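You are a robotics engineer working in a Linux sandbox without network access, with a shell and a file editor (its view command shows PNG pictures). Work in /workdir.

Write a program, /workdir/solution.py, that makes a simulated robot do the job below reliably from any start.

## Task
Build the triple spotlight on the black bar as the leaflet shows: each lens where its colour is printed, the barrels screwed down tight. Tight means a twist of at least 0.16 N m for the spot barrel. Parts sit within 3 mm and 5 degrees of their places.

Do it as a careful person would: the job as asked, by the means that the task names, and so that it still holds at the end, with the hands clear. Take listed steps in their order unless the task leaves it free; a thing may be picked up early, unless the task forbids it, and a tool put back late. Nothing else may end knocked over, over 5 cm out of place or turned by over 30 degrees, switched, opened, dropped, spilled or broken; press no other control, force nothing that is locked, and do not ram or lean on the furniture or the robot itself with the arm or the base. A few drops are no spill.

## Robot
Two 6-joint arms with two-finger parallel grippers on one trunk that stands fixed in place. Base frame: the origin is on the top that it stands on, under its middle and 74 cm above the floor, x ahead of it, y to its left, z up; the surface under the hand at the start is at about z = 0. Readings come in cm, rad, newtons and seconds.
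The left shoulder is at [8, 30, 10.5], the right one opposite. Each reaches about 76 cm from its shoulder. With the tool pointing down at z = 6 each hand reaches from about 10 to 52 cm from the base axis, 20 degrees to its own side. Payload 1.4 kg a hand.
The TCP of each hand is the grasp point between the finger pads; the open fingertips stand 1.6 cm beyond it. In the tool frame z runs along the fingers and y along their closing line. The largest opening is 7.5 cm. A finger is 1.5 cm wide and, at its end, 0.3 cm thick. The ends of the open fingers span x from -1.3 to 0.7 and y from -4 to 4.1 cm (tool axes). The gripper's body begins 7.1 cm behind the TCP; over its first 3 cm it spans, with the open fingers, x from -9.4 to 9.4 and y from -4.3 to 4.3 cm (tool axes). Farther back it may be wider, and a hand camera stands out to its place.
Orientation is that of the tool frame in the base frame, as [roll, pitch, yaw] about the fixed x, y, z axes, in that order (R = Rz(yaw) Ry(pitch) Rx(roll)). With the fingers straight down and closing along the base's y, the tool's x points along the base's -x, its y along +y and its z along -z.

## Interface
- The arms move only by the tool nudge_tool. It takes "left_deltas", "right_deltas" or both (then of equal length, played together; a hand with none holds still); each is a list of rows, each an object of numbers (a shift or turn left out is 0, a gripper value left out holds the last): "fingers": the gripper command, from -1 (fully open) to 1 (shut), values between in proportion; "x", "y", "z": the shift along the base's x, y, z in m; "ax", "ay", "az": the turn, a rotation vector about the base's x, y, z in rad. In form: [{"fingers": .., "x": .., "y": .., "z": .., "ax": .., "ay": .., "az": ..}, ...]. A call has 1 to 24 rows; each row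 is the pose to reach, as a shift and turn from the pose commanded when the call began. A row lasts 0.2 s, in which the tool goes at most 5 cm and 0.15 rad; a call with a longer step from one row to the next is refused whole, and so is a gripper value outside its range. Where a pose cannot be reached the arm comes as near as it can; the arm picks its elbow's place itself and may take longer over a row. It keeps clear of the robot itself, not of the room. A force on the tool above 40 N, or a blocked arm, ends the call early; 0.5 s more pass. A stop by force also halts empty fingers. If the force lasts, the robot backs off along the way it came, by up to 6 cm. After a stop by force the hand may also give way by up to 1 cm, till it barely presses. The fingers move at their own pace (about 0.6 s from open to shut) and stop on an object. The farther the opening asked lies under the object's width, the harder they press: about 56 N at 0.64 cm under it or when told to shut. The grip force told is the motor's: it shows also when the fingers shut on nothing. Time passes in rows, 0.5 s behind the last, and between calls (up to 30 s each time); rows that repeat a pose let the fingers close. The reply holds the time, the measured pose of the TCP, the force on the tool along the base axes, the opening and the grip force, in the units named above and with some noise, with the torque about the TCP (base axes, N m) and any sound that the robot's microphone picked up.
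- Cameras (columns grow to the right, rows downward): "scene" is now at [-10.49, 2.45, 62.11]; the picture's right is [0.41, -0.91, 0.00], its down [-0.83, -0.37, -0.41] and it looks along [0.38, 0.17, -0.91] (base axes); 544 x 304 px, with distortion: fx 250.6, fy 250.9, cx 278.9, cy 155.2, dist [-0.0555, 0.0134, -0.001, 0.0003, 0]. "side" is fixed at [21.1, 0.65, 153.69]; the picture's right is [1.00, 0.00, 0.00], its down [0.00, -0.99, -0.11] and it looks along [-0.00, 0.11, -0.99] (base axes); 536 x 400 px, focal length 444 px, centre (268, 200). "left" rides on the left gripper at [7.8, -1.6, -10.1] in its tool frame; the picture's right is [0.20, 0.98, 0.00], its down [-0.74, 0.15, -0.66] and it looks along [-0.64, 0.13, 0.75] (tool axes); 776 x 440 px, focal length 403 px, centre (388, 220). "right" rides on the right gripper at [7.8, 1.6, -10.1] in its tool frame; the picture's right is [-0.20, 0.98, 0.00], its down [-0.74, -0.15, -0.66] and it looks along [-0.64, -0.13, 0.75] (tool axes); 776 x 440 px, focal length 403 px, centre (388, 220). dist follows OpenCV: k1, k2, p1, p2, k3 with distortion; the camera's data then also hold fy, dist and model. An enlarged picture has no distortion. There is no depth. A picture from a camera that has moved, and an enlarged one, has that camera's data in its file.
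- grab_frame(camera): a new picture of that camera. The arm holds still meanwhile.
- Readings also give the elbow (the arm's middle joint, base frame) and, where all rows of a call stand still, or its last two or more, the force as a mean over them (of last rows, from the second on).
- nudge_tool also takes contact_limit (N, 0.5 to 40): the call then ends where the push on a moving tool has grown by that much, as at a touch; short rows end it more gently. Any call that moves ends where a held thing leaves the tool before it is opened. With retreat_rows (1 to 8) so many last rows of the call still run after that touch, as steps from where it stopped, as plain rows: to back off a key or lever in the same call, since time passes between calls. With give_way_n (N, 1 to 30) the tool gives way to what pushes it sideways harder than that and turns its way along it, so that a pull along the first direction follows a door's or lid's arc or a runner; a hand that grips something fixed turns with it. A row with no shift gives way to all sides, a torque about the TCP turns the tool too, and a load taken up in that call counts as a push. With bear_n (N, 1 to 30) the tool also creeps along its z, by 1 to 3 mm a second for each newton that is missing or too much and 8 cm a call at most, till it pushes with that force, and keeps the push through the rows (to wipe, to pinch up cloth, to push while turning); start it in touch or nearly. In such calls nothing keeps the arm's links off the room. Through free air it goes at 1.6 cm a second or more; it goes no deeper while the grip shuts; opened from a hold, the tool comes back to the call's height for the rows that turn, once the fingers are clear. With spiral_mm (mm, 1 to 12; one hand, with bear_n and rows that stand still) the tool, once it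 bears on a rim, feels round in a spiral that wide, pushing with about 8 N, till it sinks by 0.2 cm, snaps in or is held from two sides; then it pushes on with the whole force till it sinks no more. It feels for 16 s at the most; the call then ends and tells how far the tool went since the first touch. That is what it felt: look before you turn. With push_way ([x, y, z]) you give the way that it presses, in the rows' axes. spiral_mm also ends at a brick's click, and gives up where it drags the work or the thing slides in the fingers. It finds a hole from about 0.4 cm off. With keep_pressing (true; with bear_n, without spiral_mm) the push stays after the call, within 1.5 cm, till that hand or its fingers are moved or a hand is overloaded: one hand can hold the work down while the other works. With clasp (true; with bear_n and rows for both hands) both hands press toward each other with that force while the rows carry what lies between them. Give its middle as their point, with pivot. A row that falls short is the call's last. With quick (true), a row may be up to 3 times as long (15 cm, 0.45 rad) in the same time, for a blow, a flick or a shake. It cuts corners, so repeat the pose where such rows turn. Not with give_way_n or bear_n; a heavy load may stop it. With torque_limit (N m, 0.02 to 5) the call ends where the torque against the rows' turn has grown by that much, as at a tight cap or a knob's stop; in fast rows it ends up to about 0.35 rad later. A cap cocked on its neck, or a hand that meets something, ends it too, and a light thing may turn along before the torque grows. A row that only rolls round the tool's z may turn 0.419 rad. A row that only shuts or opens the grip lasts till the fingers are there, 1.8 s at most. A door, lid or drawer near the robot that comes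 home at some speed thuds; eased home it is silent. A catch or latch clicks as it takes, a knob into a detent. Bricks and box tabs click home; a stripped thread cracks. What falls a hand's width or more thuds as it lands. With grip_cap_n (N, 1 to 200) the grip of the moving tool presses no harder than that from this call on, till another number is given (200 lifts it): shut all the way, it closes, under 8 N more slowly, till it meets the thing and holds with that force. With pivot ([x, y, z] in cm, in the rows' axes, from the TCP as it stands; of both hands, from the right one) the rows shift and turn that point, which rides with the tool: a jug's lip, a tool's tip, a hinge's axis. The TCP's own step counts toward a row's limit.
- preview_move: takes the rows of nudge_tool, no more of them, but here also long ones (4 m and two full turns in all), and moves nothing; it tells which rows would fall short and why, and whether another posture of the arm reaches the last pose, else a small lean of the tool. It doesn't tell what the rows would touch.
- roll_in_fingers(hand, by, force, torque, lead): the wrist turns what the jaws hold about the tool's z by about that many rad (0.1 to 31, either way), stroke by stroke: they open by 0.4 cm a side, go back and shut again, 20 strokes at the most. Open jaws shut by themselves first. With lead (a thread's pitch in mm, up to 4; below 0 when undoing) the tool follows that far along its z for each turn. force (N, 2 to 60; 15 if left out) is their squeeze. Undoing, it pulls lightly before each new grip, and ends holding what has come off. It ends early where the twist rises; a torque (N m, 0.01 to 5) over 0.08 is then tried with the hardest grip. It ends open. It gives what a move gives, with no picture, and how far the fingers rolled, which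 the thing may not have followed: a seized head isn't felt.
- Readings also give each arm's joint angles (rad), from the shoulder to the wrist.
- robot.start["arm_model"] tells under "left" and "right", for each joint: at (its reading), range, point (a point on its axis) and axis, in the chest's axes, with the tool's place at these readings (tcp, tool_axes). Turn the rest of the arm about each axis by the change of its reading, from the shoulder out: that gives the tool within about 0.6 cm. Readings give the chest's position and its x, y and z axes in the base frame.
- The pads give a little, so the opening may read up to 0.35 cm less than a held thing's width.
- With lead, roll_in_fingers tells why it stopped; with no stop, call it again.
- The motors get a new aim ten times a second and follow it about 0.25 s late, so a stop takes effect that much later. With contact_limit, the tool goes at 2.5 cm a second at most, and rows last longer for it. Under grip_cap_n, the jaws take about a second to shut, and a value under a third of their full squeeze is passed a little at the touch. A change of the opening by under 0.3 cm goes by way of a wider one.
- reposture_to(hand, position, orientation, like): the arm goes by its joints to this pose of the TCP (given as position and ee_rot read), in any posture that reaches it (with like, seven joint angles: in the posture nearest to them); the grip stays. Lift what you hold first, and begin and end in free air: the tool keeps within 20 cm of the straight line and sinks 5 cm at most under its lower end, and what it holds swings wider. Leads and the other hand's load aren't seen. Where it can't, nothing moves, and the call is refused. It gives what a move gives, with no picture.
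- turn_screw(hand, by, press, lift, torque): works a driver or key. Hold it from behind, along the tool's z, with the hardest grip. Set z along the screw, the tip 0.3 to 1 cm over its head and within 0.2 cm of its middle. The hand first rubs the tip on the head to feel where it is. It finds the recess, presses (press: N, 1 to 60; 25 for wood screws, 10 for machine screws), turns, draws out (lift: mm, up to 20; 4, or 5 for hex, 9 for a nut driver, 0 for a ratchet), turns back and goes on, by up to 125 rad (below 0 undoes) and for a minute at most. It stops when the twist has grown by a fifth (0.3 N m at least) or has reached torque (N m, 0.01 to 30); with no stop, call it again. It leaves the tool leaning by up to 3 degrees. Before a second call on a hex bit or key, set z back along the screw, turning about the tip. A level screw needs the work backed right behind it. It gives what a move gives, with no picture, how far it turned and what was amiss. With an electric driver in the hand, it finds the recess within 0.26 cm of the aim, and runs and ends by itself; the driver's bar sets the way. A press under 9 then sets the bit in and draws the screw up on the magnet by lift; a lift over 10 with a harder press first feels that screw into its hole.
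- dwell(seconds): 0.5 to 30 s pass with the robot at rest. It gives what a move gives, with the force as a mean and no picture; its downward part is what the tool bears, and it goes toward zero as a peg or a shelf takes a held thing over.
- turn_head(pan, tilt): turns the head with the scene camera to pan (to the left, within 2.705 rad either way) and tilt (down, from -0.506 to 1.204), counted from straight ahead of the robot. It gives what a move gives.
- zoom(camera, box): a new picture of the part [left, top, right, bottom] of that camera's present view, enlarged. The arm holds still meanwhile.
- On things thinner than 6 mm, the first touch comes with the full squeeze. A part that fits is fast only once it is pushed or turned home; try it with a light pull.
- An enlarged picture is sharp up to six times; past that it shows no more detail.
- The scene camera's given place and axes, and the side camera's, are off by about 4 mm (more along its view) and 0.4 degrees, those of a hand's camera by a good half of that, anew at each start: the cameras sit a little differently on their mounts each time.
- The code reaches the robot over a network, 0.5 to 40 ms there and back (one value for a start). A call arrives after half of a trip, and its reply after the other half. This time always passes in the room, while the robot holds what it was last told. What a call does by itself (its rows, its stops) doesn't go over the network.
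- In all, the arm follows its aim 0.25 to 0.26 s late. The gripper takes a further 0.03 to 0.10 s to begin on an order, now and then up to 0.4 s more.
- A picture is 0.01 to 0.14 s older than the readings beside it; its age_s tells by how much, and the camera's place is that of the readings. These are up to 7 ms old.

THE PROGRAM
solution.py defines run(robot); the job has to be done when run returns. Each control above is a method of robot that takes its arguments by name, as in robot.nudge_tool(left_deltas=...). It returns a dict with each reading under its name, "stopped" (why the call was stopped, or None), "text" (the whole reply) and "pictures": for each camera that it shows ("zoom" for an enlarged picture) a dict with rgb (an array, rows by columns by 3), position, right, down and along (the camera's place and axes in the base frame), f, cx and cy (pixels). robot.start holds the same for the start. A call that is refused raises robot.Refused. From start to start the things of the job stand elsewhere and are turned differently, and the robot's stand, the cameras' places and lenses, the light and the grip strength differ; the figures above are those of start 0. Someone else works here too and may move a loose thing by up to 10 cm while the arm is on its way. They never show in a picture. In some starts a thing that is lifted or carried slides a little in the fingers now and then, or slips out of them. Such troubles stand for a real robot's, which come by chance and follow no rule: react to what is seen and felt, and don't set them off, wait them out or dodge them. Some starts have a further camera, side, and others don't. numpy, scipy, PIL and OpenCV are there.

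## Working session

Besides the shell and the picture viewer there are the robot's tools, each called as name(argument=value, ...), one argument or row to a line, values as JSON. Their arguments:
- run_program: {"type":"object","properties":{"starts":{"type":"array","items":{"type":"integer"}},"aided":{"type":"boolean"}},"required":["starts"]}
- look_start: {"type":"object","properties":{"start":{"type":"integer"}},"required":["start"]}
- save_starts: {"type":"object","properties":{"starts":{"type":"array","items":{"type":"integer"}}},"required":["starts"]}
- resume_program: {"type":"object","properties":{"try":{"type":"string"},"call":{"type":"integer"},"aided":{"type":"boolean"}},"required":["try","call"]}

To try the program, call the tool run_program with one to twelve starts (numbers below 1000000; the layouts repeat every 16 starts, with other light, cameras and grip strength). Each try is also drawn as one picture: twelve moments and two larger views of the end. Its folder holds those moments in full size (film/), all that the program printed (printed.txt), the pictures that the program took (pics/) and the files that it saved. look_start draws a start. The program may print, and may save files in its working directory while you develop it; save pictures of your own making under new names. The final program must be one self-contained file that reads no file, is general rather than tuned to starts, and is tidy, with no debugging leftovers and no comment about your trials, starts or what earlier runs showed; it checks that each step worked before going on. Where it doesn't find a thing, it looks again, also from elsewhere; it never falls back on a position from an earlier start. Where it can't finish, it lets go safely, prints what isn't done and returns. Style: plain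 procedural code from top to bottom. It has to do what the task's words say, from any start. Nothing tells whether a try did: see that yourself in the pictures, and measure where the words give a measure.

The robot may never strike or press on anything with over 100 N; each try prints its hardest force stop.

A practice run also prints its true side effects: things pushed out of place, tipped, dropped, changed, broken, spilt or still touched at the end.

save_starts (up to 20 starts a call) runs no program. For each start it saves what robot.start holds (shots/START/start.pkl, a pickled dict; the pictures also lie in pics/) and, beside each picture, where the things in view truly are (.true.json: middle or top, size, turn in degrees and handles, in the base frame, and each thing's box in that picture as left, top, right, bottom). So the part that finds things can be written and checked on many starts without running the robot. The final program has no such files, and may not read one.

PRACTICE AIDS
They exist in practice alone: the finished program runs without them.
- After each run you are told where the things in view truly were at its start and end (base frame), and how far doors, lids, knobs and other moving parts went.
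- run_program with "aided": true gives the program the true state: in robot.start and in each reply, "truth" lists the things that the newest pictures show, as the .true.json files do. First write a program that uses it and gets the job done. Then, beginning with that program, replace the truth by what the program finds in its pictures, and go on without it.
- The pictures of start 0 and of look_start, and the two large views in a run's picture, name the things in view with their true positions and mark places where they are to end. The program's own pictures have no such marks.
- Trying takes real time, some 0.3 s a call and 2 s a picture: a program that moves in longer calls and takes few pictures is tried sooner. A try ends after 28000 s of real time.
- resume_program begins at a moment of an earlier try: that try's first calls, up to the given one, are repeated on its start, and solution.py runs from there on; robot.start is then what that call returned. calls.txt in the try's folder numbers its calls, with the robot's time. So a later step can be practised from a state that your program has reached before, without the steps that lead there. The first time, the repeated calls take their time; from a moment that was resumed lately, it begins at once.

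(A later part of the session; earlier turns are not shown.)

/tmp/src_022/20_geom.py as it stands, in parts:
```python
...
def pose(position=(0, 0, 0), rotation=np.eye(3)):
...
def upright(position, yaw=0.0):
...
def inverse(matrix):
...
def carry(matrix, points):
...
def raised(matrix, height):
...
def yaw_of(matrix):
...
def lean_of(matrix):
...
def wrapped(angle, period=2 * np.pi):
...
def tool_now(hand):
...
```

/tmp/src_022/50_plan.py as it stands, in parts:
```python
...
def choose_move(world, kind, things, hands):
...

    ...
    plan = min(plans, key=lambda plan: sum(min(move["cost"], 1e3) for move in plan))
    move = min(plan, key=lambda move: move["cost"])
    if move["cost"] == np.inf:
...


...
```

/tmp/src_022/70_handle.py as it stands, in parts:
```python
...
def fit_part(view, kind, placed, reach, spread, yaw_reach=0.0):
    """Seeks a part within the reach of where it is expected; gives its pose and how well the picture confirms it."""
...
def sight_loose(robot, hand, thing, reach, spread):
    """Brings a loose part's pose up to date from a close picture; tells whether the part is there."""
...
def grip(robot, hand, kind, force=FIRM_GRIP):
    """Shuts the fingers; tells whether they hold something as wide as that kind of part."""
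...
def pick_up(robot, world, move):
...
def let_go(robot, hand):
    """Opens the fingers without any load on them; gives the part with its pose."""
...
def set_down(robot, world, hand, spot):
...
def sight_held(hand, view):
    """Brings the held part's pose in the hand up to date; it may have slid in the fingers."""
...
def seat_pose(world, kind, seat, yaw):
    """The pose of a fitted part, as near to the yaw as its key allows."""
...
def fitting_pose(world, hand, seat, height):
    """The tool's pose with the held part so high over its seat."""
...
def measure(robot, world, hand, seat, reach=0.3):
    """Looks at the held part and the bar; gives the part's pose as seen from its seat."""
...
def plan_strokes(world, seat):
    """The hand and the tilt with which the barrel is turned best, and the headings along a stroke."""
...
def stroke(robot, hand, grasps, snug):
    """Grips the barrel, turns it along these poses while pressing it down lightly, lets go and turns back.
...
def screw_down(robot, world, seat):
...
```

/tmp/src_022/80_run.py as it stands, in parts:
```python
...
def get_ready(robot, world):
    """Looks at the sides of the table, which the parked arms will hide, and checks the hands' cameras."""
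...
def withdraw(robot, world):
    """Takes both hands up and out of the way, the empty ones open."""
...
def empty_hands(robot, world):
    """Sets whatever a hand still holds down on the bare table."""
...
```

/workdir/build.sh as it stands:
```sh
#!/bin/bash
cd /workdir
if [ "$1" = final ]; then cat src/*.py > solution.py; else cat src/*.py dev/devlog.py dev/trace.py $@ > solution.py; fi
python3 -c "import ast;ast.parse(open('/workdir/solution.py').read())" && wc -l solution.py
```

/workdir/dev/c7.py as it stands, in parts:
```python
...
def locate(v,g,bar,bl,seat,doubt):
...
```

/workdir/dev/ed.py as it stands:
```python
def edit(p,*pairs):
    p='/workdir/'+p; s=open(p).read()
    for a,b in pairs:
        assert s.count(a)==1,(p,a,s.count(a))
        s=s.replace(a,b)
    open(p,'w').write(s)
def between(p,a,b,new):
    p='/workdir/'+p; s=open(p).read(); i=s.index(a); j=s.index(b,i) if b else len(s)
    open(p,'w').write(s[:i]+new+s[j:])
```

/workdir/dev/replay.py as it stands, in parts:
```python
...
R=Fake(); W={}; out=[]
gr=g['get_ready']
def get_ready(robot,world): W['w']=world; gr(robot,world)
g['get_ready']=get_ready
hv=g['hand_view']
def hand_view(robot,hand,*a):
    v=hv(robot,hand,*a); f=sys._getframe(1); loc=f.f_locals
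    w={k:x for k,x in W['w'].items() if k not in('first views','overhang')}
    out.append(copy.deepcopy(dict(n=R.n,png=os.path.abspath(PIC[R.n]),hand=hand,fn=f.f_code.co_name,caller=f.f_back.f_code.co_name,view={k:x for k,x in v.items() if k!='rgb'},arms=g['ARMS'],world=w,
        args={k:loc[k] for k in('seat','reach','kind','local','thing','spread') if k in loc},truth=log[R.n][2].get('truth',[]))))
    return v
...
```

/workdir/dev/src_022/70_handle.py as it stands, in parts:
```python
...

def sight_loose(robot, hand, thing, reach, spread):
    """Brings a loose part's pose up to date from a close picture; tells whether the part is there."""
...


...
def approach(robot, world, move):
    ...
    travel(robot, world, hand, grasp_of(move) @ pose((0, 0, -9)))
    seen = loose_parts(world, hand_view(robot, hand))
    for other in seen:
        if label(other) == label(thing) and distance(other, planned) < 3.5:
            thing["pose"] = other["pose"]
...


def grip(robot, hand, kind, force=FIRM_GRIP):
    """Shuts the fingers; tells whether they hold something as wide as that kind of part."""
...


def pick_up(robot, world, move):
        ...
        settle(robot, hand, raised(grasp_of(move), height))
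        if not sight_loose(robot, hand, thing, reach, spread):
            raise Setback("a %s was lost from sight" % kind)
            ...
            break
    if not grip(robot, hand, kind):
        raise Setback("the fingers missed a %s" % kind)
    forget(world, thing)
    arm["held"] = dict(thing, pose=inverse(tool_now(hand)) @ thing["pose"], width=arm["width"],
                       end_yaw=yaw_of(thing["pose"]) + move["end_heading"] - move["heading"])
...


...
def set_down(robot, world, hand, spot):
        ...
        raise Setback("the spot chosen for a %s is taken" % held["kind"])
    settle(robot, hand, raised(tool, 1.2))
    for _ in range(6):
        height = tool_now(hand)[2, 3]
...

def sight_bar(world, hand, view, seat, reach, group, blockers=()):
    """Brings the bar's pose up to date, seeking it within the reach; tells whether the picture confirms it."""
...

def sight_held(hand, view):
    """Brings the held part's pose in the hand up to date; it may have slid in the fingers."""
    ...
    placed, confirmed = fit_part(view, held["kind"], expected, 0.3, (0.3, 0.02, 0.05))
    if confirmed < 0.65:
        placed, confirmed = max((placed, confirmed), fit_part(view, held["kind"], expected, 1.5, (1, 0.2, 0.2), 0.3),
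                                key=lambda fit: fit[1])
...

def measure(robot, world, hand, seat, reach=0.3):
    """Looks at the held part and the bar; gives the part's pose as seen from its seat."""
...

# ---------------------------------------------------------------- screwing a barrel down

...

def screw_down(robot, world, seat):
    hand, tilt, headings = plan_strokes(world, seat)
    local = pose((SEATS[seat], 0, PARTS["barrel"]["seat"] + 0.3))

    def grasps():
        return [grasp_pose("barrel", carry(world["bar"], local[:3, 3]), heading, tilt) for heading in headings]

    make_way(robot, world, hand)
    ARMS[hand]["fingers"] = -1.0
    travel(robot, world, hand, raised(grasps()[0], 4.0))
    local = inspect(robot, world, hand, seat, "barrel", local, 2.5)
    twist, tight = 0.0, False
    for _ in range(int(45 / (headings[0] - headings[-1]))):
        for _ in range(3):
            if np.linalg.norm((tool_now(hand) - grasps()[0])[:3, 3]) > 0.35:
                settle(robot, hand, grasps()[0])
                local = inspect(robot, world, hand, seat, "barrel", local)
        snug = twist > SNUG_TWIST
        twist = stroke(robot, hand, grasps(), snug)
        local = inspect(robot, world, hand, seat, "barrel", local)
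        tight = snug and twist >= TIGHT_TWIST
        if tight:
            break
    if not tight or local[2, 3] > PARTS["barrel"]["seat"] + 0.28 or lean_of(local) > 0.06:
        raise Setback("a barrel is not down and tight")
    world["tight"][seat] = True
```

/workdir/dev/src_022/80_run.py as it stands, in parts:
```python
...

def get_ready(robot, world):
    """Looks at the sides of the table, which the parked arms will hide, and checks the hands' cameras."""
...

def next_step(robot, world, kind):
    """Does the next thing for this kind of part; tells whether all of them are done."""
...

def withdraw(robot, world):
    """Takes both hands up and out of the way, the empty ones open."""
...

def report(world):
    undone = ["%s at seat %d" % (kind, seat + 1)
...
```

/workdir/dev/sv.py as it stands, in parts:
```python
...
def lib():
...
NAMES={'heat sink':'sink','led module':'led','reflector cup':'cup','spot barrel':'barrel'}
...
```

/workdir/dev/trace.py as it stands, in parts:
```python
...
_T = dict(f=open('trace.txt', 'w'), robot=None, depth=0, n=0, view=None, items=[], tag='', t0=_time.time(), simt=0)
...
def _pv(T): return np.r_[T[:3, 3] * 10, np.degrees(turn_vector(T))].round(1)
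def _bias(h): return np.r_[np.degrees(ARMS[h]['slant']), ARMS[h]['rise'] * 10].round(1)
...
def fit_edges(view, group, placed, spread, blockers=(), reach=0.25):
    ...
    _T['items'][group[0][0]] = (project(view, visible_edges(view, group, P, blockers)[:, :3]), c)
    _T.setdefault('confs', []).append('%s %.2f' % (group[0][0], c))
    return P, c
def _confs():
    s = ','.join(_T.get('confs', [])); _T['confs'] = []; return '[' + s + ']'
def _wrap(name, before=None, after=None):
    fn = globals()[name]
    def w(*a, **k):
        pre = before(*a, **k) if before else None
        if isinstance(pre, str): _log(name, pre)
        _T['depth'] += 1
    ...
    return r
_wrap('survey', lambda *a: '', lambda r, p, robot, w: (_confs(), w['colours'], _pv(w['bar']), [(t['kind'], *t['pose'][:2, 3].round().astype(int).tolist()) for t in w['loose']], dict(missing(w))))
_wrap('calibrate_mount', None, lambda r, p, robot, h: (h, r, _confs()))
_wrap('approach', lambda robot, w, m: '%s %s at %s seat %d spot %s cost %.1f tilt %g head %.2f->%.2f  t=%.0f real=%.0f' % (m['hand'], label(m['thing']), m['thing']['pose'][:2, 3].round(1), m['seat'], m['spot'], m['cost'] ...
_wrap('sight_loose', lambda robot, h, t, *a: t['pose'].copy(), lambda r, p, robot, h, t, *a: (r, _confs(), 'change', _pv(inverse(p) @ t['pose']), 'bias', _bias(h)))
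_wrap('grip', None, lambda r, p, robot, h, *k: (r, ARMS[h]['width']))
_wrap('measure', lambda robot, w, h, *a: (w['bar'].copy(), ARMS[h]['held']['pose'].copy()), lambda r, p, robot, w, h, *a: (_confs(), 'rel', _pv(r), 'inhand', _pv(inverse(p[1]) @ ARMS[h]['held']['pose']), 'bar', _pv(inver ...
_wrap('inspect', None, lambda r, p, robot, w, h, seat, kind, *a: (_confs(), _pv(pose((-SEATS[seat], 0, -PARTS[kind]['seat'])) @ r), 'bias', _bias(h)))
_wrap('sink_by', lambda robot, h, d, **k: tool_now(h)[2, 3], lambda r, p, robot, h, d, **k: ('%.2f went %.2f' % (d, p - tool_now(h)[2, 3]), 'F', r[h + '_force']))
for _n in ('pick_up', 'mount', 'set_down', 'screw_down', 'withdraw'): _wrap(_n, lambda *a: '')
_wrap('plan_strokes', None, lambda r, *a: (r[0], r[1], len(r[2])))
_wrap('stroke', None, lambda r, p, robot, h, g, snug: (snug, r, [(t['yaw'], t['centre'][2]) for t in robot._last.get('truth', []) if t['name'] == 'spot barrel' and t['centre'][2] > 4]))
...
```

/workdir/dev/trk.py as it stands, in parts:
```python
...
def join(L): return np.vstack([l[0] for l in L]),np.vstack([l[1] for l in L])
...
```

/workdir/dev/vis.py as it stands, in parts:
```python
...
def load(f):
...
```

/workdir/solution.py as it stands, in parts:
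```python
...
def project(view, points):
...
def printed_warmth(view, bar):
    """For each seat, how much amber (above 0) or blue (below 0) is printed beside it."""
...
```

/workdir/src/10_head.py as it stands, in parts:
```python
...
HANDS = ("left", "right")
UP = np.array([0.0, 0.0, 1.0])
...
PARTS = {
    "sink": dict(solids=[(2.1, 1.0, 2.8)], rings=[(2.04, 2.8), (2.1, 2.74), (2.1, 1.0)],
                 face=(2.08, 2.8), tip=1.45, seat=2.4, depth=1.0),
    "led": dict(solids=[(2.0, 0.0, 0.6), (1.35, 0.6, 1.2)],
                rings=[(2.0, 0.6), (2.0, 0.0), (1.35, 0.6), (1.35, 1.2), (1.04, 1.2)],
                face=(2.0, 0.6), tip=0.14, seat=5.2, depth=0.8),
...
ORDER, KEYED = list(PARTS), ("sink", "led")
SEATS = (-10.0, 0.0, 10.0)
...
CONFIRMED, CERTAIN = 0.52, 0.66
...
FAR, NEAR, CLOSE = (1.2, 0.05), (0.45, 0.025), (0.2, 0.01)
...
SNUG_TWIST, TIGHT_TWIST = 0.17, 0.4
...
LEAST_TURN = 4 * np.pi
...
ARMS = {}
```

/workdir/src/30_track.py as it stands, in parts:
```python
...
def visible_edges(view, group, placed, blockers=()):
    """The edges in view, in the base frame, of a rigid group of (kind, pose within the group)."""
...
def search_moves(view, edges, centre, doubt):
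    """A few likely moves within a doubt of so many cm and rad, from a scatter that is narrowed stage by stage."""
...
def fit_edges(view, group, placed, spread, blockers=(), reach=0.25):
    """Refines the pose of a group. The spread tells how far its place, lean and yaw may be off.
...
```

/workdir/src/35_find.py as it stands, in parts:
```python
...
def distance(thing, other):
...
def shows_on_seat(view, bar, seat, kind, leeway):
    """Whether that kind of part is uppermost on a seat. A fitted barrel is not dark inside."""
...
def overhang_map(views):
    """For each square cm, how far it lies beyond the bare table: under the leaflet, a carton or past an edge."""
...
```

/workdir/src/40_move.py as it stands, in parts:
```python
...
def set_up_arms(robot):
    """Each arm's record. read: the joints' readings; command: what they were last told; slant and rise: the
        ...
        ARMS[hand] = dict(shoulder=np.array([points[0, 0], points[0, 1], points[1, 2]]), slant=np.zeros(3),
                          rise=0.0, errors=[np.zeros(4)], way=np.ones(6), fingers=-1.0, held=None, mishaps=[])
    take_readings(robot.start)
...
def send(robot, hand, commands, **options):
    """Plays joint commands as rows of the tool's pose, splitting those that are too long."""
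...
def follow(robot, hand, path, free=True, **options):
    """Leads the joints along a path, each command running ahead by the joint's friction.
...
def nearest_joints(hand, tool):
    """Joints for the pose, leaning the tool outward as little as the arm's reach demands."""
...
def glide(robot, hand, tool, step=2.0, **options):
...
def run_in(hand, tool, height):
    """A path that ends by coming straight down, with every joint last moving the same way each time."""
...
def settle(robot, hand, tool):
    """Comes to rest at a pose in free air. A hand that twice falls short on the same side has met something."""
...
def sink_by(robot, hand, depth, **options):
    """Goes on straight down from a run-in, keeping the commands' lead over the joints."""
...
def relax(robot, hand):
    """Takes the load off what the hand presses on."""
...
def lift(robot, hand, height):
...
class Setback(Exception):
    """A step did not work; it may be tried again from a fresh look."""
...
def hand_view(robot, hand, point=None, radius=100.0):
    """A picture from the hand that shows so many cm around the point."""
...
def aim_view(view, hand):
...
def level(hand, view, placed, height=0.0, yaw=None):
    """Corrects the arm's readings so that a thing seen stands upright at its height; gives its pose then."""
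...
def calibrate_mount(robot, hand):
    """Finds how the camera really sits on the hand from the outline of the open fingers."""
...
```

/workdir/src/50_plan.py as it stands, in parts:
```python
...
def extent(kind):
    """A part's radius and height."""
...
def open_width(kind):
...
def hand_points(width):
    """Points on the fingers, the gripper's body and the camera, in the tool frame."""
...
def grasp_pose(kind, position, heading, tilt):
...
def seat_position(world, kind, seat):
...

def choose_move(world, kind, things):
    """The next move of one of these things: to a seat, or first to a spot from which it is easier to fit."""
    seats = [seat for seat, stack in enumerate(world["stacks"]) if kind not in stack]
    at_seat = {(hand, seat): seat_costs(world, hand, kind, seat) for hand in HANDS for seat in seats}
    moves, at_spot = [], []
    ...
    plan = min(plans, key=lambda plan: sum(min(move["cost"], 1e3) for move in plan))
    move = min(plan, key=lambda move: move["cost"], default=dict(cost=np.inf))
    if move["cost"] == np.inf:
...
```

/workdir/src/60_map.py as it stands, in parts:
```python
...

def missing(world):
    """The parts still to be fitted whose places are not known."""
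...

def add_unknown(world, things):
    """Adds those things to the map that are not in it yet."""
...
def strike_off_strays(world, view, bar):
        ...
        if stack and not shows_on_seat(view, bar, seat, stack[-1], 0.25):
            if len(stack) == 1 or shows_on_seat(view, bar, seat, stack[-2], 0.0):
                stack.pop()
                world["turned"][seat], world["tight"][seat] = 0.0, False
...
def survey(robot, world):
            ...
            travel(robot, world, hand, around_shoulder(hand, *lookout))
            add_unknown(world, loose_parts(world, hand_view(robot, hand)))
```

```bash
cd /workdir/dev; python3 - <<'E'
from ed import *
between('src/60_map.py','def missing(','def add_unknown(','''def shortfall(world):
    """For each sort of part, how many more are still to be fitted than are known to be on the table or in a hand."""
    counts = Counter(label_at(world, seat, kind)
                     for seat, stack in enumerate(world["stacks"]) for kind in ORDER[len(stack):])
    counts.subtract(map(label, world["loose"] + [arm["held"] for arm in ARMS.values() if arm["held"]]))
    return counts


def missing(world):
    return +shortfall(world)


''')
edit('src/60_map.py',('''            if len(stack) == 1 or shows_on_seat(view, bar, seat, stack[-2], 0.0):
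''','''            left_over = shortfall(world)[label_at(world, seat, stack[-1])] < 0
            if left_over or len(stack) > 1 and shows_on_seat(view, bar, seat, stack[-2], 0.0):
'''))
between('src/70_handle.py','def sight_loose(','def grip(','''def sight_part(robot, hand, thing, reach, spread):
    """Brings a standing part's pose up to date from a close picture; tells whether the part is there."""
    radius, height = extent(thing["kind"])
    view = hand_view(robot, hand, carry(thing["pose"], (0, 0, 0.6 * height)), radius + 0.25 * height + reach + 0.2)
    placed, confirmed = fit_part(view, thing["kind"], thing["pose"], reach, spread, np.pi / 2)
    if confirmed > CONFIRMED:
        thing["pose"] = level(hand, view, placed, thing["pose"][2, 3])
    return confirmed > CONFIRMED


def forget(world, thing):
    world["loose"] = [other for other in world["loose"] if other is not thing]


def on_bar(thing):
    return thing["pose"][2, 3] > 1.0


def whereabouts(world, view, thing):
    """Where a part may be: at the nearest of its sort in the picture that is no other known one, or as mapped."""
    rivals = [known for known in world["loose"] if label(known) == label(thing) and known is not thing]
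    found = [other for other in loose_parts(world, view) if label(other) == label(thing) and not on_bar(thing)
             and all(distance(other, rival) > min(distance(other, thing), 5.5) for rival in rivals)]
    found = sorted(found, key=lambda other: distance(other, thing))[:1]
    return [other["pose"] for other in found + [thing] if distance(other, thing) < 14]


def grasp_of(move):
    return grasp_pose(move["thing"]["kind"], move["thing"]["pose"][:3, 3], move["heading"], move["tilt"])


def approach(robot, world, move):
    """Takes the hand over the part and looks; tells whether the move still suits what it sees."""
    hand, thing = move["hand"], move["thing"]
    planned = dict(thing)
    make_way(robot, world, hand)
    ARMS[hand]["fingers"] = 1 - open_width(thing["kind"]) / 3.75
    travel(robot, world, hand, grasp_of(move) @ pose((0, 0, -9)))
    view, found = hand_view(robot, hand), False
    for guess in whereabouts(world, view, thing):
        if not found:
            thing["pose"] = guess
            found = sight_part(robot, hand, thing, 2.5, (2, 0.06, 1))
    around = [other for other in loose_parts(world, aim_view(view, hand)) if distance(other, thing) < 16]
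    if not found or any(distance(other, thing) < 2 and label(other) != label(thing) for other in around):
        forget(world, thing)
        raise Setback("a %s is no longer where it was" % thing["kind"])
    count = len(world["loose"])
    add_unknown(world, around)
    turned = wrapped(yaw_of(thing["pose"]) - yaw_of(planned["pose"]), np.pi) if thing["kind"] in KEYED else 0.0
    return distance(thing, planned) < 2.5 and abs(turned) < 0.15 and len(world["loose"]) == count


''')
edit('src/70_handle.py',
('if not sight_loose(robot, hand, thing, reach, spread):','if not sight_part(robot, hand, thing, reach, spread):'),
('''            break
    if not grip(robot, hand, kind):
        raise Setback("the fingers missed a %s" % kind)
''','''            break
    if np.linalg.norm(miss[:2]) > 0.6 or abs(miss[2]) > 0.28:
        raise Setback("the fingers do not get to a %s" % kind)
    if not grip(robot, hand, kind):
        raise Setback("the fingers missed a %s" % kind)
'''),
('''    add_unknown(world, loose_parts(world, hand_view(robot, hand)))
    if clearances''','''    seen = loose_parts(world, hand_view(robot, hand))
    add_unknown(world, [thing for thing in seen if np.linalg.norm(thing["pose"][:3, 3] - spot) < 10])
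    if clearances'''),
('''    settle(robot, hand, raised(tool, 1.2))
    for _ in range(6):''','''    follow(robot, hand, run_in(hand, raised(tool, 2.0), 0.8))
    for _ in range(7):'''),
)
between('src/70_handle.py','def sight_bar(','def sight_held(','''def locate(view, group, placed, centre, doubt, blockers):
    """The pose of a group that the picture confirms best, of those within the doubt, and how well it does."""
    moves = search_moves(view, visible_edges(view, group, placed, blockers), centre, doubt)
    fits = [fit_edges(view, group, move @ placed, (2 * doubt[0], doubt[1], doubt[1]), blockers) for move in moves]
    return max(fits, key=lambda fit: fit[1], default=(placed, 0.0))


def sight_bar(world, hand, view, seat, doubt, group, blockers=()):
    """Brings the bar's pose up to date from a picture of one seat; tells whether the picture confirms it."""
    centre = carry(world["bar"], (SEATS[seat], 0, 4.0))
    fits = [locate(view, group, world["bar"], centre, doubt, blockers)]
    if fits[0][1] < CERTAIN:
        fits.append(locate(view, group, fits[0][0], centre, NEAR, blockers))
    bar, confirmed = max(fits, key=lambda fit: fit[1])
    if confirmed > CONFIRMED:
        world["bar"] = level(hand, view, bar, yaw=yaw_of(world["bar"]))
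    return confirmed > CONFIRMED


''')
edit('src/70_handle.py',('    if confirmed < 0.65:\n','    if confirmed < CERTAIN:\n'))
between('src/70_handle.py','def measure(',None,'''def measure(robot, world, hand, seat, doubt=CLOSE):
    """Looks at the held part and the bar; gives the part's pose as seen from its seat."""
    held = ARMS[hand]["held"]
    kind = held["kind"]
    middle = carry(tool_now(hand) @ held["pose"], (0, 0, extent(kind)[1] / 2 - 0.8))
    for doubt in (doubt, FAR):
        view = hand_view(robot, hand, middle, 4.5 if doubt == CLOSE and kind != "barrel" else 100.0)
        if sight_bar(world, hand, view, seat, doubt, assembly(world), [(kind, sight_held(hand, view))]):
            return inverse(seat_pose(world, kind, seat, held["end_yaw"])) @ tool_now(hand) @ held["pose"]
    raise Setback("the bar is no longer where it was")


def line_up(robot, world, hand, seat, height, within):
    """Brings the held part to hang so high over its seat; gives its pose as seen from there."""
    for _ in range(4):
        settle(robot, hand, fitting_pose(world, hand, seat, height))
        offset = measure(robot, world, hand, seat)
        if np.linalg.norm(offset[:2, 3]) < within and lean_of(offset) < 0.04 and abs(yaw_of(offset)) < 0.035:
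            break
    return offset


def slide_in(robot, world, hand, seat):
    """Lets the held part down into its seat, feeling for the way in if it may stand on the rim."""
    arm = ARMS[hand]
    depth = PARTS[arm["held"]["kind"]]["depth"]
    for _ in range(3):
        offset = line_up(robot, world, hand, seat, depth + 0.3, 0.07)
        sink_by(robot, hand, offset[2, 3] - depth + 0.65)
        offset = measure(robot, world, hand, seat)
        for _ in range(2):
            if 0.1 < offset[2, 3] < depth - 0.25:
                sink_by(robot, hand, offset[2, 3] + 0.4)
                offset = measure(robot, world, hand, seat)
        if offset[2, 3] > 0.18 and lean_of(offset) < 0.1:
            relax(robot, hand)
            send(robot, hand, [arm["command"]] * 4, bear_n=8, spiral_mm=3, push_way=[0, 0, -1])
            arm["command"] = nearest_joints(hand, raised(tool_now(hand), -0.8))
            offset = measure(robot, world, hand, seat)
        if offset[2, 3] < max(0.3, depth / 2.5) and np.linalg.norm(offset[:2, 3]) < 0.35 and lean_of(offset) < 0.1:
            return
        relax(robot, hand)
        lift(robot, hand, depth + 1.0 - offset[2, 3])
    raise Setback("a %s would not go into its seat" % arm["held"]["kind"])


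def slip_over(robot, world, hand, seat):
    """Lowers the held barrel over the stack, stage by stage, until it rests on the thread."""
    depth = PARTS["barrel"]["depth"]
    offset = line_up(robot, world, hand, seat, depth + 0.5, 0.12)
    sink_by(robot, hand, offset[2, 3] - depth + 1.0)
    if measure(robot, world, hand, seat)[2, 3] > depth - 0.4:
        raise Setback("a barrel would not go over its lens")
    glide(robot, hand, fitting_pose(world, hand, seat, 3.5), 0.5)
    measure(robot, world, hand, seat)
    for _ in range(3):
        offset = line_up(robot, world, hand, seat, 1.5, 0.08)
        sink_by(robot, hand, offset[2, 3] + 0.1)
        offset = measure(robot, world, hand, seat)
        if offset[2, 3] < 0.75 and lean_of(offset) < 0.06:
            return
        relax(robot, hand)
    raise Setback("a barrel would not go onto its thread")


def inspect(robot, world, hand, seat, thing):
    """Looks at a part that has been let go on a seat. If it does not sit there, it counts as loose again."""
    kind, stack = thing["kind"], world["stacks"][seat]
    local = inverse(world["bar"]) @ thing["pose"]
    view = hand_view(robot, hand, thing["pose"][:3, 3], 5.5)
    below = [member for member in assembly(world) if member[0] != kind or member[1][0, 3] != SEATS[seat]]
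    if not sight_bar(world, hand, view, seat, CLOSE, below + [(kind, local)]):
        raise Setback("a %s does not show on the bar" % kind)
    placed, confirmed = fit_part(view, kind, world["bar"] @ local, 0.6, (0.4, 0.06, 0.06))
    if confirmed < CONFIRMED or not sight_bar(world, hand, view, seat, CLOSE, below, [(kind, placed)]):
        raise Setback("a %s does not show on the bar" % kind)
    placed = fit_part(view, kind, world["bar"] @ local, 0.6, (0.4, 0.06, 0.06))[0]
    offset = inverse(seat_pose(world, kind, seat, thing["end_yaw"])) @ placed
    height, aside = offset[2, 3], np.linalg.norm(offset[:2, 3])
    if not -0.7 < height < max(0.36, 0.6 * PARTS[kind]["depth"]) or aside > 0.45 or lean_of(offset) > 0.13:
        print("A %s does not sit as it should and is taken again." % kind)
        del stack[len(stack) - (2 if height < -0.7 else 1):]
        world["loose"].append(dict(thing, pose=upright(placed[:3, 3], yaw_of(placed))))


def mount(robot, world, hand, seat):
    """Fits the held part, lets go and checks that it sits."""
    kind = ARMS[hand]["held"]["kind"]
    over = fitting_pose(world, hand, seat, PARTS[kind]["depth"] + 3.5)
    travel(robot, world, hand, vantage(robot, world, hand, over) if kind == "barrel" else over)
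    measure(robot, world, hand, seat, FAR)
    settle(robot, hand, fitting_pose(world, hand, seat, PARTS[kind]["depth"] + 1.2))
    measure(robot, world, hand, seat, NEAR)
    (slip_over if kind == "barrel" else slide_in)(robot, world, hand, seat)
    thing = let_go(robot, hand)
    world["stacks"][seat].append(kind)
    lift(robot, hand, 1.5)
    if kind != "barrel":
        inspect(robot, world, hand, seat, thing)


'''+open('/workdir/src/70_handle.py').read().split('# ---------------------------------------------------------------- screwing a barrel down')[1].join(['# ---------------------------------------------------------------- screwing a barrel down','']))
between('src/70_handle.py','def screw_down(',None,'''def screw_down(robot, world, seat):
    hand, tilt, headings = plan_strokes(world, seat)
    barrel = dict(kind="barrel", pose=upright(seat_position(world, "barrel", seat) + 0.25 * UP))

    def grasps():
        return [grasp_pose("barrel", barrel["pose"][:3, 3], heading, tilt) for heading in headings]

    def look(reach, spread):
        if not sight_part(robot, hand, barrel, reach, spread):
            raise Setback("a barrel does not show on the bar")

    make_way(robot, world, hand)
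    ARMS[hand]["fingers"] = -1.0
    travel(robot, world, hand, raised(grasps()[0], 5.0))
    look(2.5, (2, 0.06, 0.1))
    twist, span = 0.0, headings[0] - headings[-1]
    for _ in range(int(45 / span)):
        for _ in range(3):
            if np.linalg.norm((tool_now(hand) - grasps()[0])[:3, 3]) > 0.35:
                settle(robot, hand, grasps()[0])
                look(0.8, (1, 0.02, 0.1))
        snug = twist > SNUG_TWIST
        twist = stroke(robot, hand, grasps(), snug)
        world["turned"][seat] += 0.0 if snug else span
        look(0.8, (1, 0.02, 0.1))
        world["tight"][seat] = snug and twist >= TIGHT_TWIST and world["turned"][seat] > LEAST_TURN
        if snug and twist >= TIGHT_TWIST:
            break
    if not world["tight"][seat]:
        raise Setback("a barrel is not down and tight")


''')
between('src/80_run.py','def next_step(','def withdraw(','''def progress(world):
    return sum(map(len, world["stacks"])) + sum(world["tight"])


def next_step(robot, world):
    """Tightens a barrel that is on its thread, takes off what lies askew on the bar, or fits the next part."""
    for seat, stack in enumerate(world["stacks"]):
        if "barrel" in stack and not world["tight"][seat]:
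            return screw_down(robot, world, seat)
    for _ in range(4):
        kind = ORDER[min(map(len, world["stacks"]))]
        things = list(filter(on_bar, world["loose"]))[:1] or [thing for thing in world["loose"] if thing["kind"] == kind]
        if not things:
            raise Setback("no %s is to be seen" % kind)
        move = choose_move(world, things)
        if approach(robot, world, move):
            break
    pick_up(robot, world, move)
    if move["spot"] is None:
        mount(robot, world, move["hand"], move["seat"])
    else:
        set_down(robot, world, move["hand"], move["spot"])


''')
edit('src/50_plan.py',('def choose_move(world, kind, things):','def choose_move(world, things):'),
('''    seats = [seat for seat, stack in enumerate(world["stacks"]) if kind not in stack]
''','''    kind = things[0]["kind"]
    seats = [seat for seat, stack in enumerate(world["stacks"]) if kind not in stack]
'''),('min(plan, key=lambda move: move["cost"], default=dict(cost=np.inf))','min(plan, key=lambda move: move["cost"])'))
between('src/80_run.py','def report(',None,'''def take_stock(world, setback):
    """Notes where a step failed, and drops the last correction of the arms' readings, which may be to blame."""
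    print("Looking again, as %s." % setback)
    world["setbacks"] += 1
    for hand, arm in ARMS.items():
        if not is_parked(hand):
            arm["mishaps"].append(tool_now(hand))
        usual = np.median(arm["errors"], axis=0)
        arm.update(slant=usual[:3], rise=usual[3])


def report(world):
    undone = ["%s at seat %d" % (kind, seat + 1)
              for kind in ORDER for seat, stack in enumerate(world["stacks"]) if kind not in stack]
    undone += ["tightening at seat %d" % (seat + 1) for seat, tight in enumerate(world["tight"]) if not tight]
    print("Not done: " + ", ".join(undone) if undone else "The spotlight is built and its barrels are tight.")


def run(robot):
    set_up_arms(robot)
    world = dict(loose=[], bar=None, colours=None, stacks=[[], [], []], turned=[0.0] * 3, tight=[False] * 3,
                 overhang=np.full((1, 1), -10, np.float32), setbacks=0)
    world["first views"] = sweep(robot, (1.15, -1.15), (-0.29, 0.0))
    mapped, best, steps = False, 0, 0
    while not all(world["tight"]) and world["setbacks"] < 7 and steps < 90:
        try:
            steps += 1
            if not mapped:
                check_cameras(robot)
                withdraw(robot, world)
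                survey(robot, world)
                empty_hands(robot, world)
                mapped = True
            next_step(robot, world)
            if all(world["tight"]):
                withdraw(robot, world)
                strike_off_strays(world, *find_bar(robot, world, [world["bar"]]))
            if progress(world) > best:
                best, world["setbacks"] = progress(world), 0
        except (Setback, robot.Refused) as setback:
            take_stock(world, setback)
            mapped = False
    try:
        withdraw(robot, world)
        empty_hands(robot, world)
        withdraw(robot, world)
    except (Setback, robot.Refused) as setback:
        print("The hands could not be cleared, as %s." % setback)
    report(world)
''')
between('src/80_run.py','def get_ready(','def progress(','''def check_cameras(robot):
    """Finds how each hand's camera sits, once, with the hand held over the open table."""
    for hand in [hand for hand in HANDS if not ARMS[hand]["checked"]]:
        ARMS[hand]["checked"] = True
        for swing in (0.0, 0.35, 0.7):
            glide(robot, hand, around_shoulder(hand, swing, 22.0), 3.0)
            if calibrate_mount(robot, hand):
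                break


''')
edit('src/40_move.py',('held=None, mishaps=[])','held=None, mishaps=[],\n                          checked=False)'))
E
sed -n '/screwing a barrel/,$p' ../src/70_handle.py | head -20; cat > t9.py <<'E'
from sv import *
import pickle,time
L=lib(); globals().update(L); np.set_printoptions(precision=1,suppress=True,linewidth=200)
for h,y in(('left',30),('right',-30)): ARMS[h]=dict(shoulder=np.array([6,y,10.5]),slant=np.zeros(3),rise=0.,held=None,mishaps=[])
D=pickle.load(open('/tmp/surveys.pkl','rb'))
def carton_gap(S,pts):
    g=99
    for t in S['truth']:
        if 'carton' in t['name']:
            q=np.abs(carry(inverse(upright(t['centre'],np.radians(t['yaw']))),pts))-np.array(t['size'])/2; g=min(g,q.max(1).min())
    return g
for s in [int(a) for a in sys.argv[1:]] or D:
    S=D[s]; t0=time.time()
    w=dict(loose=[],stacks=[[],[],[]],setbacks=0,overhang=overhang_map(S['tiles']),colours=['amber','white','blue'])
    for t in S['truth']:
        P=upright([*t['centre'][:2],0],np.radians(t.get('yaw',0)))
        if t['name']=='ceiling bar': w['bar']=P
        elif (t['name'] in NAMES or t['name'].endswith('lens')) and t['centre'][:2]!=[43.8,-28.0]: w['loose'].append(dict(kind=NAMES.get(t['name'],'lens'),colour=t['name'].split()[0] if t['name'].endswith('lens') else None,pose=P,relays=0))
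    line=''
    try:
      for kind in PARTS:
        line+=' |%s'%kind[:3]
        while any(kind not in st for st in w['stacks']):
            m=choose_move(w,[t for t in w['loose'] if t['kind']==kind]); th=m['thing']
            cg=carton_gap(S,carry(grasp_of(m),hand_points(open_width(kind))))
            line+=' %s%s%.1f%s%s'%(m['hand'][0],'' if m['spot'] is None else '>',m['cost'],'/%g'%m['tilt'] if abs(m['tilt'])>.25 else '',' CARTON%.1f'%cg if cg<1.5 else '')
            if m['spot'] is None:
                w['stacks'][m['seat']].append(kind); w['loose']=[t for t in w['loose'] if t is not th]
                if kind=='barrel': line+='[%d]'%len(plan_strokes(w,m['seat'])[2])
            else: th['pose']=upright(m['spot'],yaw_of(th['pose'])+m['end_heading']-m['heading']); th['relays']+=1
    except Setback as e: line+=' FAIL %s %s'%(e,[t['pose'][:2,3] for t in w['loose'] if t['kind']==kind])
    print(s,'%.0fs'%(time.time()-t0),line,flush=True)
E
(OMP_NUM_THREADS=1 python3 t9.py 16 17 18 19 20 21 22 23 > /tmp/o0 2>&1 & OMP_NUM_THREADS=1 python3 t9.py 24 25 26 27 28 29 30 31 > /tmp/o1 2>&1; wait); cat /tmp/o0 /tmp/o1
```

```text
# ---------------------------------------------------------------- screwing a barrel down

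def plan_strokes(world, seat):
    """The hand and the tilt with which the barrel is turned best, and the headings along a stroke."""
    options = []
    for hand in HANDS:
        costs = grasp_costs(world, hand, "barrel", seat_position(world, "barrel", seat), world["stacks"][seat], 2.0)
        for steps in range(3, 25, 3):
            worst = np.max([np.roll(costs, step, axis=1) for step in range(steps + 1)], axis=0) + 8 * TILTS[:, None] ** 2
            i, j = np.unravel_index(worst.argmin(), worst.shape)
            options.append((worst[i, j] + 15 / steps, hand, TILTS[i], HEADINGS[j], steps))
    cost, hand, tilt, first, steps = min(options)
    if cost == np.inf:
        raise Setback("a barrel is out of reach")
    return hand, tilt, first - 0.95 * HEADINGS[1] * np.arange(steps + 1)


def stroke(robot, hand, grasps, snug):
    """Grips the barrel, turns it along these poses while pressing it down lightly, lets go and turns back.

16 24s  |sin l0.2 l0.2 l0.2 |led l0.1 l0.2 l0.3 |cup l0.1 l0.1 l0.1 |len r0.0 l0.1 r0.2 |bar r0.6[25] r0.9[25] l1.6/0.3[25]
17 15s  |sin l0.1 r0.3 l0.3 |led l0.1 l0.1 r0.2 |cup l0.0 r0.0 l0.1 |len r0.1 r0.8 r1.0 |bar r0.4[25] r0.8[25] r1.7/0.3[25]
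18 24s  |sin l0.2 l0.8 l1.1 |led l0.3 l0.4 r0.9 |cup l0.3 l0.6 l1.4/0.3 |len r0.1 r0.9 r>2.9 l0.8 |bar r0.9[25] l1.4/0.3[19] r2.1/0.3[16]
19 28s  |sin r0.1 r0.2 l0.3 |led r0.1 r0.2 l0.8 |cup l0.8 l>2.0 r0.0 l>2.0 r0.0 |len r0.0 r0.3 r0.7 |bar r0.4[25] r0.4[25] r0.8[25]
20 35s  |sin l0.8 r1.4 l>2.0 r0.2 |led r0.1 r0.5 l1.7 |cup r0.0 r0.1 l1.0 |len r0.1 r0.4 r0.8 |bar r0.5[25] r0.8[25] r1.5[25]
21 19s  |sin r0.1 l0.3 l2.1/-0.35 |led r0.1 r0.1 r0.8 |cup r0.0 l0.8 r1.0 |len r0.0 r0.1 r0.2 |bar r0.3[25] r0.4[25] r0.8[25]
22 31s  |sin r0.1 l0.1 l0.3 |led r0.0 r0.3 l3.7 |cup l0.1 l0.8 l>3.8/-0.65 r0.1 |len r0.0 r0.1 r1.0 |bar r0.4[25] r1.0[25] r2.0/0.3[25]
23 12s  |sin l0.1 l0.3 l1.1 |led l0.2 l0.3 r0.9 |cup l0.2 l0.8 l1.4/0.3 |len r0.1 r0.8 l2.5/0.45 |bar r0.8[25] l1.2[25] r1.5/0.3[22]
24 27s  |sin l0.1 l1.0 r1.4/0.3 |led l0.2 l1.5/0.3 r2.0 |cup r0.0 l0.2 r1.0 |len r0.0 r0.0 r0.2 |bar r0.4[25] r1.2[25] r1.4[25]
25 26s  |sin l0.1 l0.1 r0.2 |led l0.1 l0.2 l0.3 |cup l0.1 l0.5 l>3.4/0.6 r0.1 |len l0.5 r1.0 r3.3/0.45 |bar l0.5[25] r0.9[25] r2.0/0.3[25]
26 25s  |sin l0.1 l0.4 l1.5/0.3 |led r0.1 l2.6/-0.35 l>5.1/-0.65 r0.2 |cup l0.0 l0.5 r0.7 |len r0.0 r0.2 r0.9 |bar r1.1[25] r2.3/0.3[25] r3.0/0.3[25]
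27 26s  |sin l0.2 r0.7 l3.4/-0.35 |led l0.1 r0.2 l0.3 |cup l0.1 r0.1 r0.5 |len r0.0 r0.5 r>8.2/-0.5 r0.1 |bar r0.5[25] r0.9[25] r1.3[25]
28 25s  |sin l0.1 l0.2 l2.7 |led l0.2 l0.3 l0.9 |cup l0.0 l0.1 l0.9 |len r0.1 r0.7 r1.5/0.3 |bar l0.4[25] r0.8[25] r1.4/0.3[25]
29 28s  |sin r0.2 r0.4 l0.8 |led r0.1 r0.4 l1.0 |cup r0.0 l1.1 l>2.0 r0.0 |len r0.0 r0.0 r>6.1/-0.65 r0.1 |bar r0.4[25] r0.7[25] r0.8[25]
30 27s  |sin l0.2 r0.7 l>2.0 r0.0 |led r0.1 r0.3 l0.3 |cup l0.6 r1.0 l>2.0 CARTON1.3 r0.0 |len r0.0 r0.1 r0.2 |bar r0.5[25] r0.7[25] r0.8[25]
31 25s  |sin l0.1 r0.2 l0.5 |led l0.2 r0.4 r1.9 |cup l0.1 l0.8 l>2.0 r0.0 |len r0.2 r0.2 r0.4 |bar r0.4[25] r0.8[25] r1.5/0.3[25]
```

```bash
cd /workdir/dev; python3 - <<'E'
from ed import *
edit('dev/trace.py',
("_wrap('sight_loose',","_wrap('sight_part',"),
("_wrap('inspect', None, lambda r, p, robot, w, h, seat, kind, *a: (_confs(), _pv(pose((-SEATS[seat], 0, -PARTS[kind]['seat'])) @ r), 'bias', _bias(h)))",
 "_fp0 = fit_part\ndef fit_part(*a, **k):\n    r = _fp0(*a, **k); _T['part'] = r[0]; return r\n_wrap('inspect', None, lambda r, p, robot, w, h, seat, t: (_confs(), _pv(inverse(seat_pose(w, t['kind'], seat, t['end_yaw'])) @ _T['part']), 'bias', _bias(h)))"),
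("    _T.setdefault('confs', []).append('%s %.2f' % (group[0][0], c))\n    return P, c\n",
 "    _T.setdefault('confs', []).append('%s %.2f' % (group[0][0], c))\n    return P, c\n_loc0 = locate\ndef locate(view, group, placed, centre, doubt, blockers):\n    n = len(_T.setdefault('confs', [])); P, c = _loc0(view, group, placed, centre, doubt, blockers)\n    _T['confs'][n:] = ['bar %.2f' % c]\n    if _T['view'] is view: _T['items']['bar'] = (project(view, visible_edges(view, group, P, blockers)[:, :3]), c)\n    return P, c\n"),
("_wrap('plan_strokes',","_wrap('vantage', None, lambda r, p, robot, w, h, t: (_pv(inverse(t) @ r)[:3],))\n_wrap('plan_strokes',"),
("dict(missing(w))))","dict(missing(w)), [len(s) for s in w['stacks']]))"),
)
edit('dev/replay.py',("gr=g['get_ready']\ndef get_ready(robot,world): W['w']=world; gr(robot,world)\ng['get_ready']=get_ready","gr=g['withdraw']\ndef withdraw(robot,world): W['w']=world; gr(robot,world)\ng['withdraw']=withdraw"),
("w={k:x for k,x in W['w'].items()","w={k:x for k,x in W.get('w',{}).items()"),("('seat','reach','kind',","('seat','reach','doubt','kind',"))
E
cat > c12.py <<'E'
from ds import *
import collections
L=lib(); globals().update({k:v for k,v in L.items() if not k.startswith('__')})
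np.set_printoptions(precision=2,suppress=True,linewidth=200)
D=pickle.load(open('/tmp/c11.pkl','rb')); C=collections.Counter(); W=[]
for o in D:
    v=o['view']; bar=o['raw']
    if not any(o['stacks']): W.append(printed_warmth(v,bar))
    for s in range(3):
        n=len(o['stacks'][s]); top=o['stacks'][s][-1] if n else None
        C[top,'top',n and shows_on_seat(v,bar,s,top,.25),'below',n>1 and shows_on_seat(v,bar,s,ORDER[n-2],0),'next',n<5 and shows_on_seat(v,bar,s,ORDER[n],.75)]+=1
for k in sorted(C,key=str): print(k,C[k])
print(np.min(W,0),np.max(W,0))
E
OMP_NUM_THREADS=1 python3 c12.py; cd ..; ./build.sh; python3 -m pyflakes solution.py 2>&1 | head
```

```text
('barrel', 'top', True, 'below', False, 'next', False) 9
('barrel', 'top', True, 'below', True, 'next', False) 13
('cup', 'top', True, 'below', False, 'next', False) 32
('led', 'top', True, 'below', False, 'next', False) 30
('lens', 'top', True, 'below', False, 'next', False) 47
('sink', 'top', True, 'below', False, 'next', False) 39
(None, 'top', 0, 'below', False, 'next', False) 82
[ 0.68 -0.01 -0.58] [ 0.97  0.03 -0.45]
1823 solution.py
python3.13: No module named pyflakes
```

```bash
cd /workdir; cat > dev/lint.py <<'E'
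import ast,builtins,symtable,glob,sys
src=''.join(open(f).read() for f in sorted(glob.glob('/workdir/src/*.py')))
top=symtable.symtable(src,'s','exec'); G={s.get_name() for s in top.get_symbols() if s.is_assigned() or s.is_imported()}; used=set()
def walk(t):
    for s in t.get_symbols():
        if s.is_referenced() and (s.is_global() or t is top):
            used.add(s.get_name())
            if s.get_name() not in G and not hasattr(builtins,s.get_name()): print('undefined',s.get_name(),'in',t.get_name())
    for c in t.get_children(): walk(c)
walk(top); print('unused',G-used-{'run'})
tree=ast.parse(src); F={n.name:n for n in tree.body if isinstance(n,ast.FunctionDef)}
for n in ast.walk(tree):
    if isinstance(n,ast.Call) and isinstance(n.func,ast.Name) and n.func.id in F and not any(isinstance(a,ast.Starred) for a in n.args):
        a=F[n.func.id].args; hi=len(a.args); lo=hi-len(a.defaults); k=len(n.args)+len([x for x in n.keywords if x.arg in [y.arg for y in a.args]])
        if not lo<=k<=hi: print('arity',n.func.id,n.lineno)
for i,l in enumerate(src.split('\n'),1):
    if len(l)>120: print('long',i,len(l))
E
python3 dev/lint.py
```

```text
unused set()
long 994 122
long 1003 125
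long 1028 126
long 1084 121
long 1235 123
long 1555 121
long 1641 121
```

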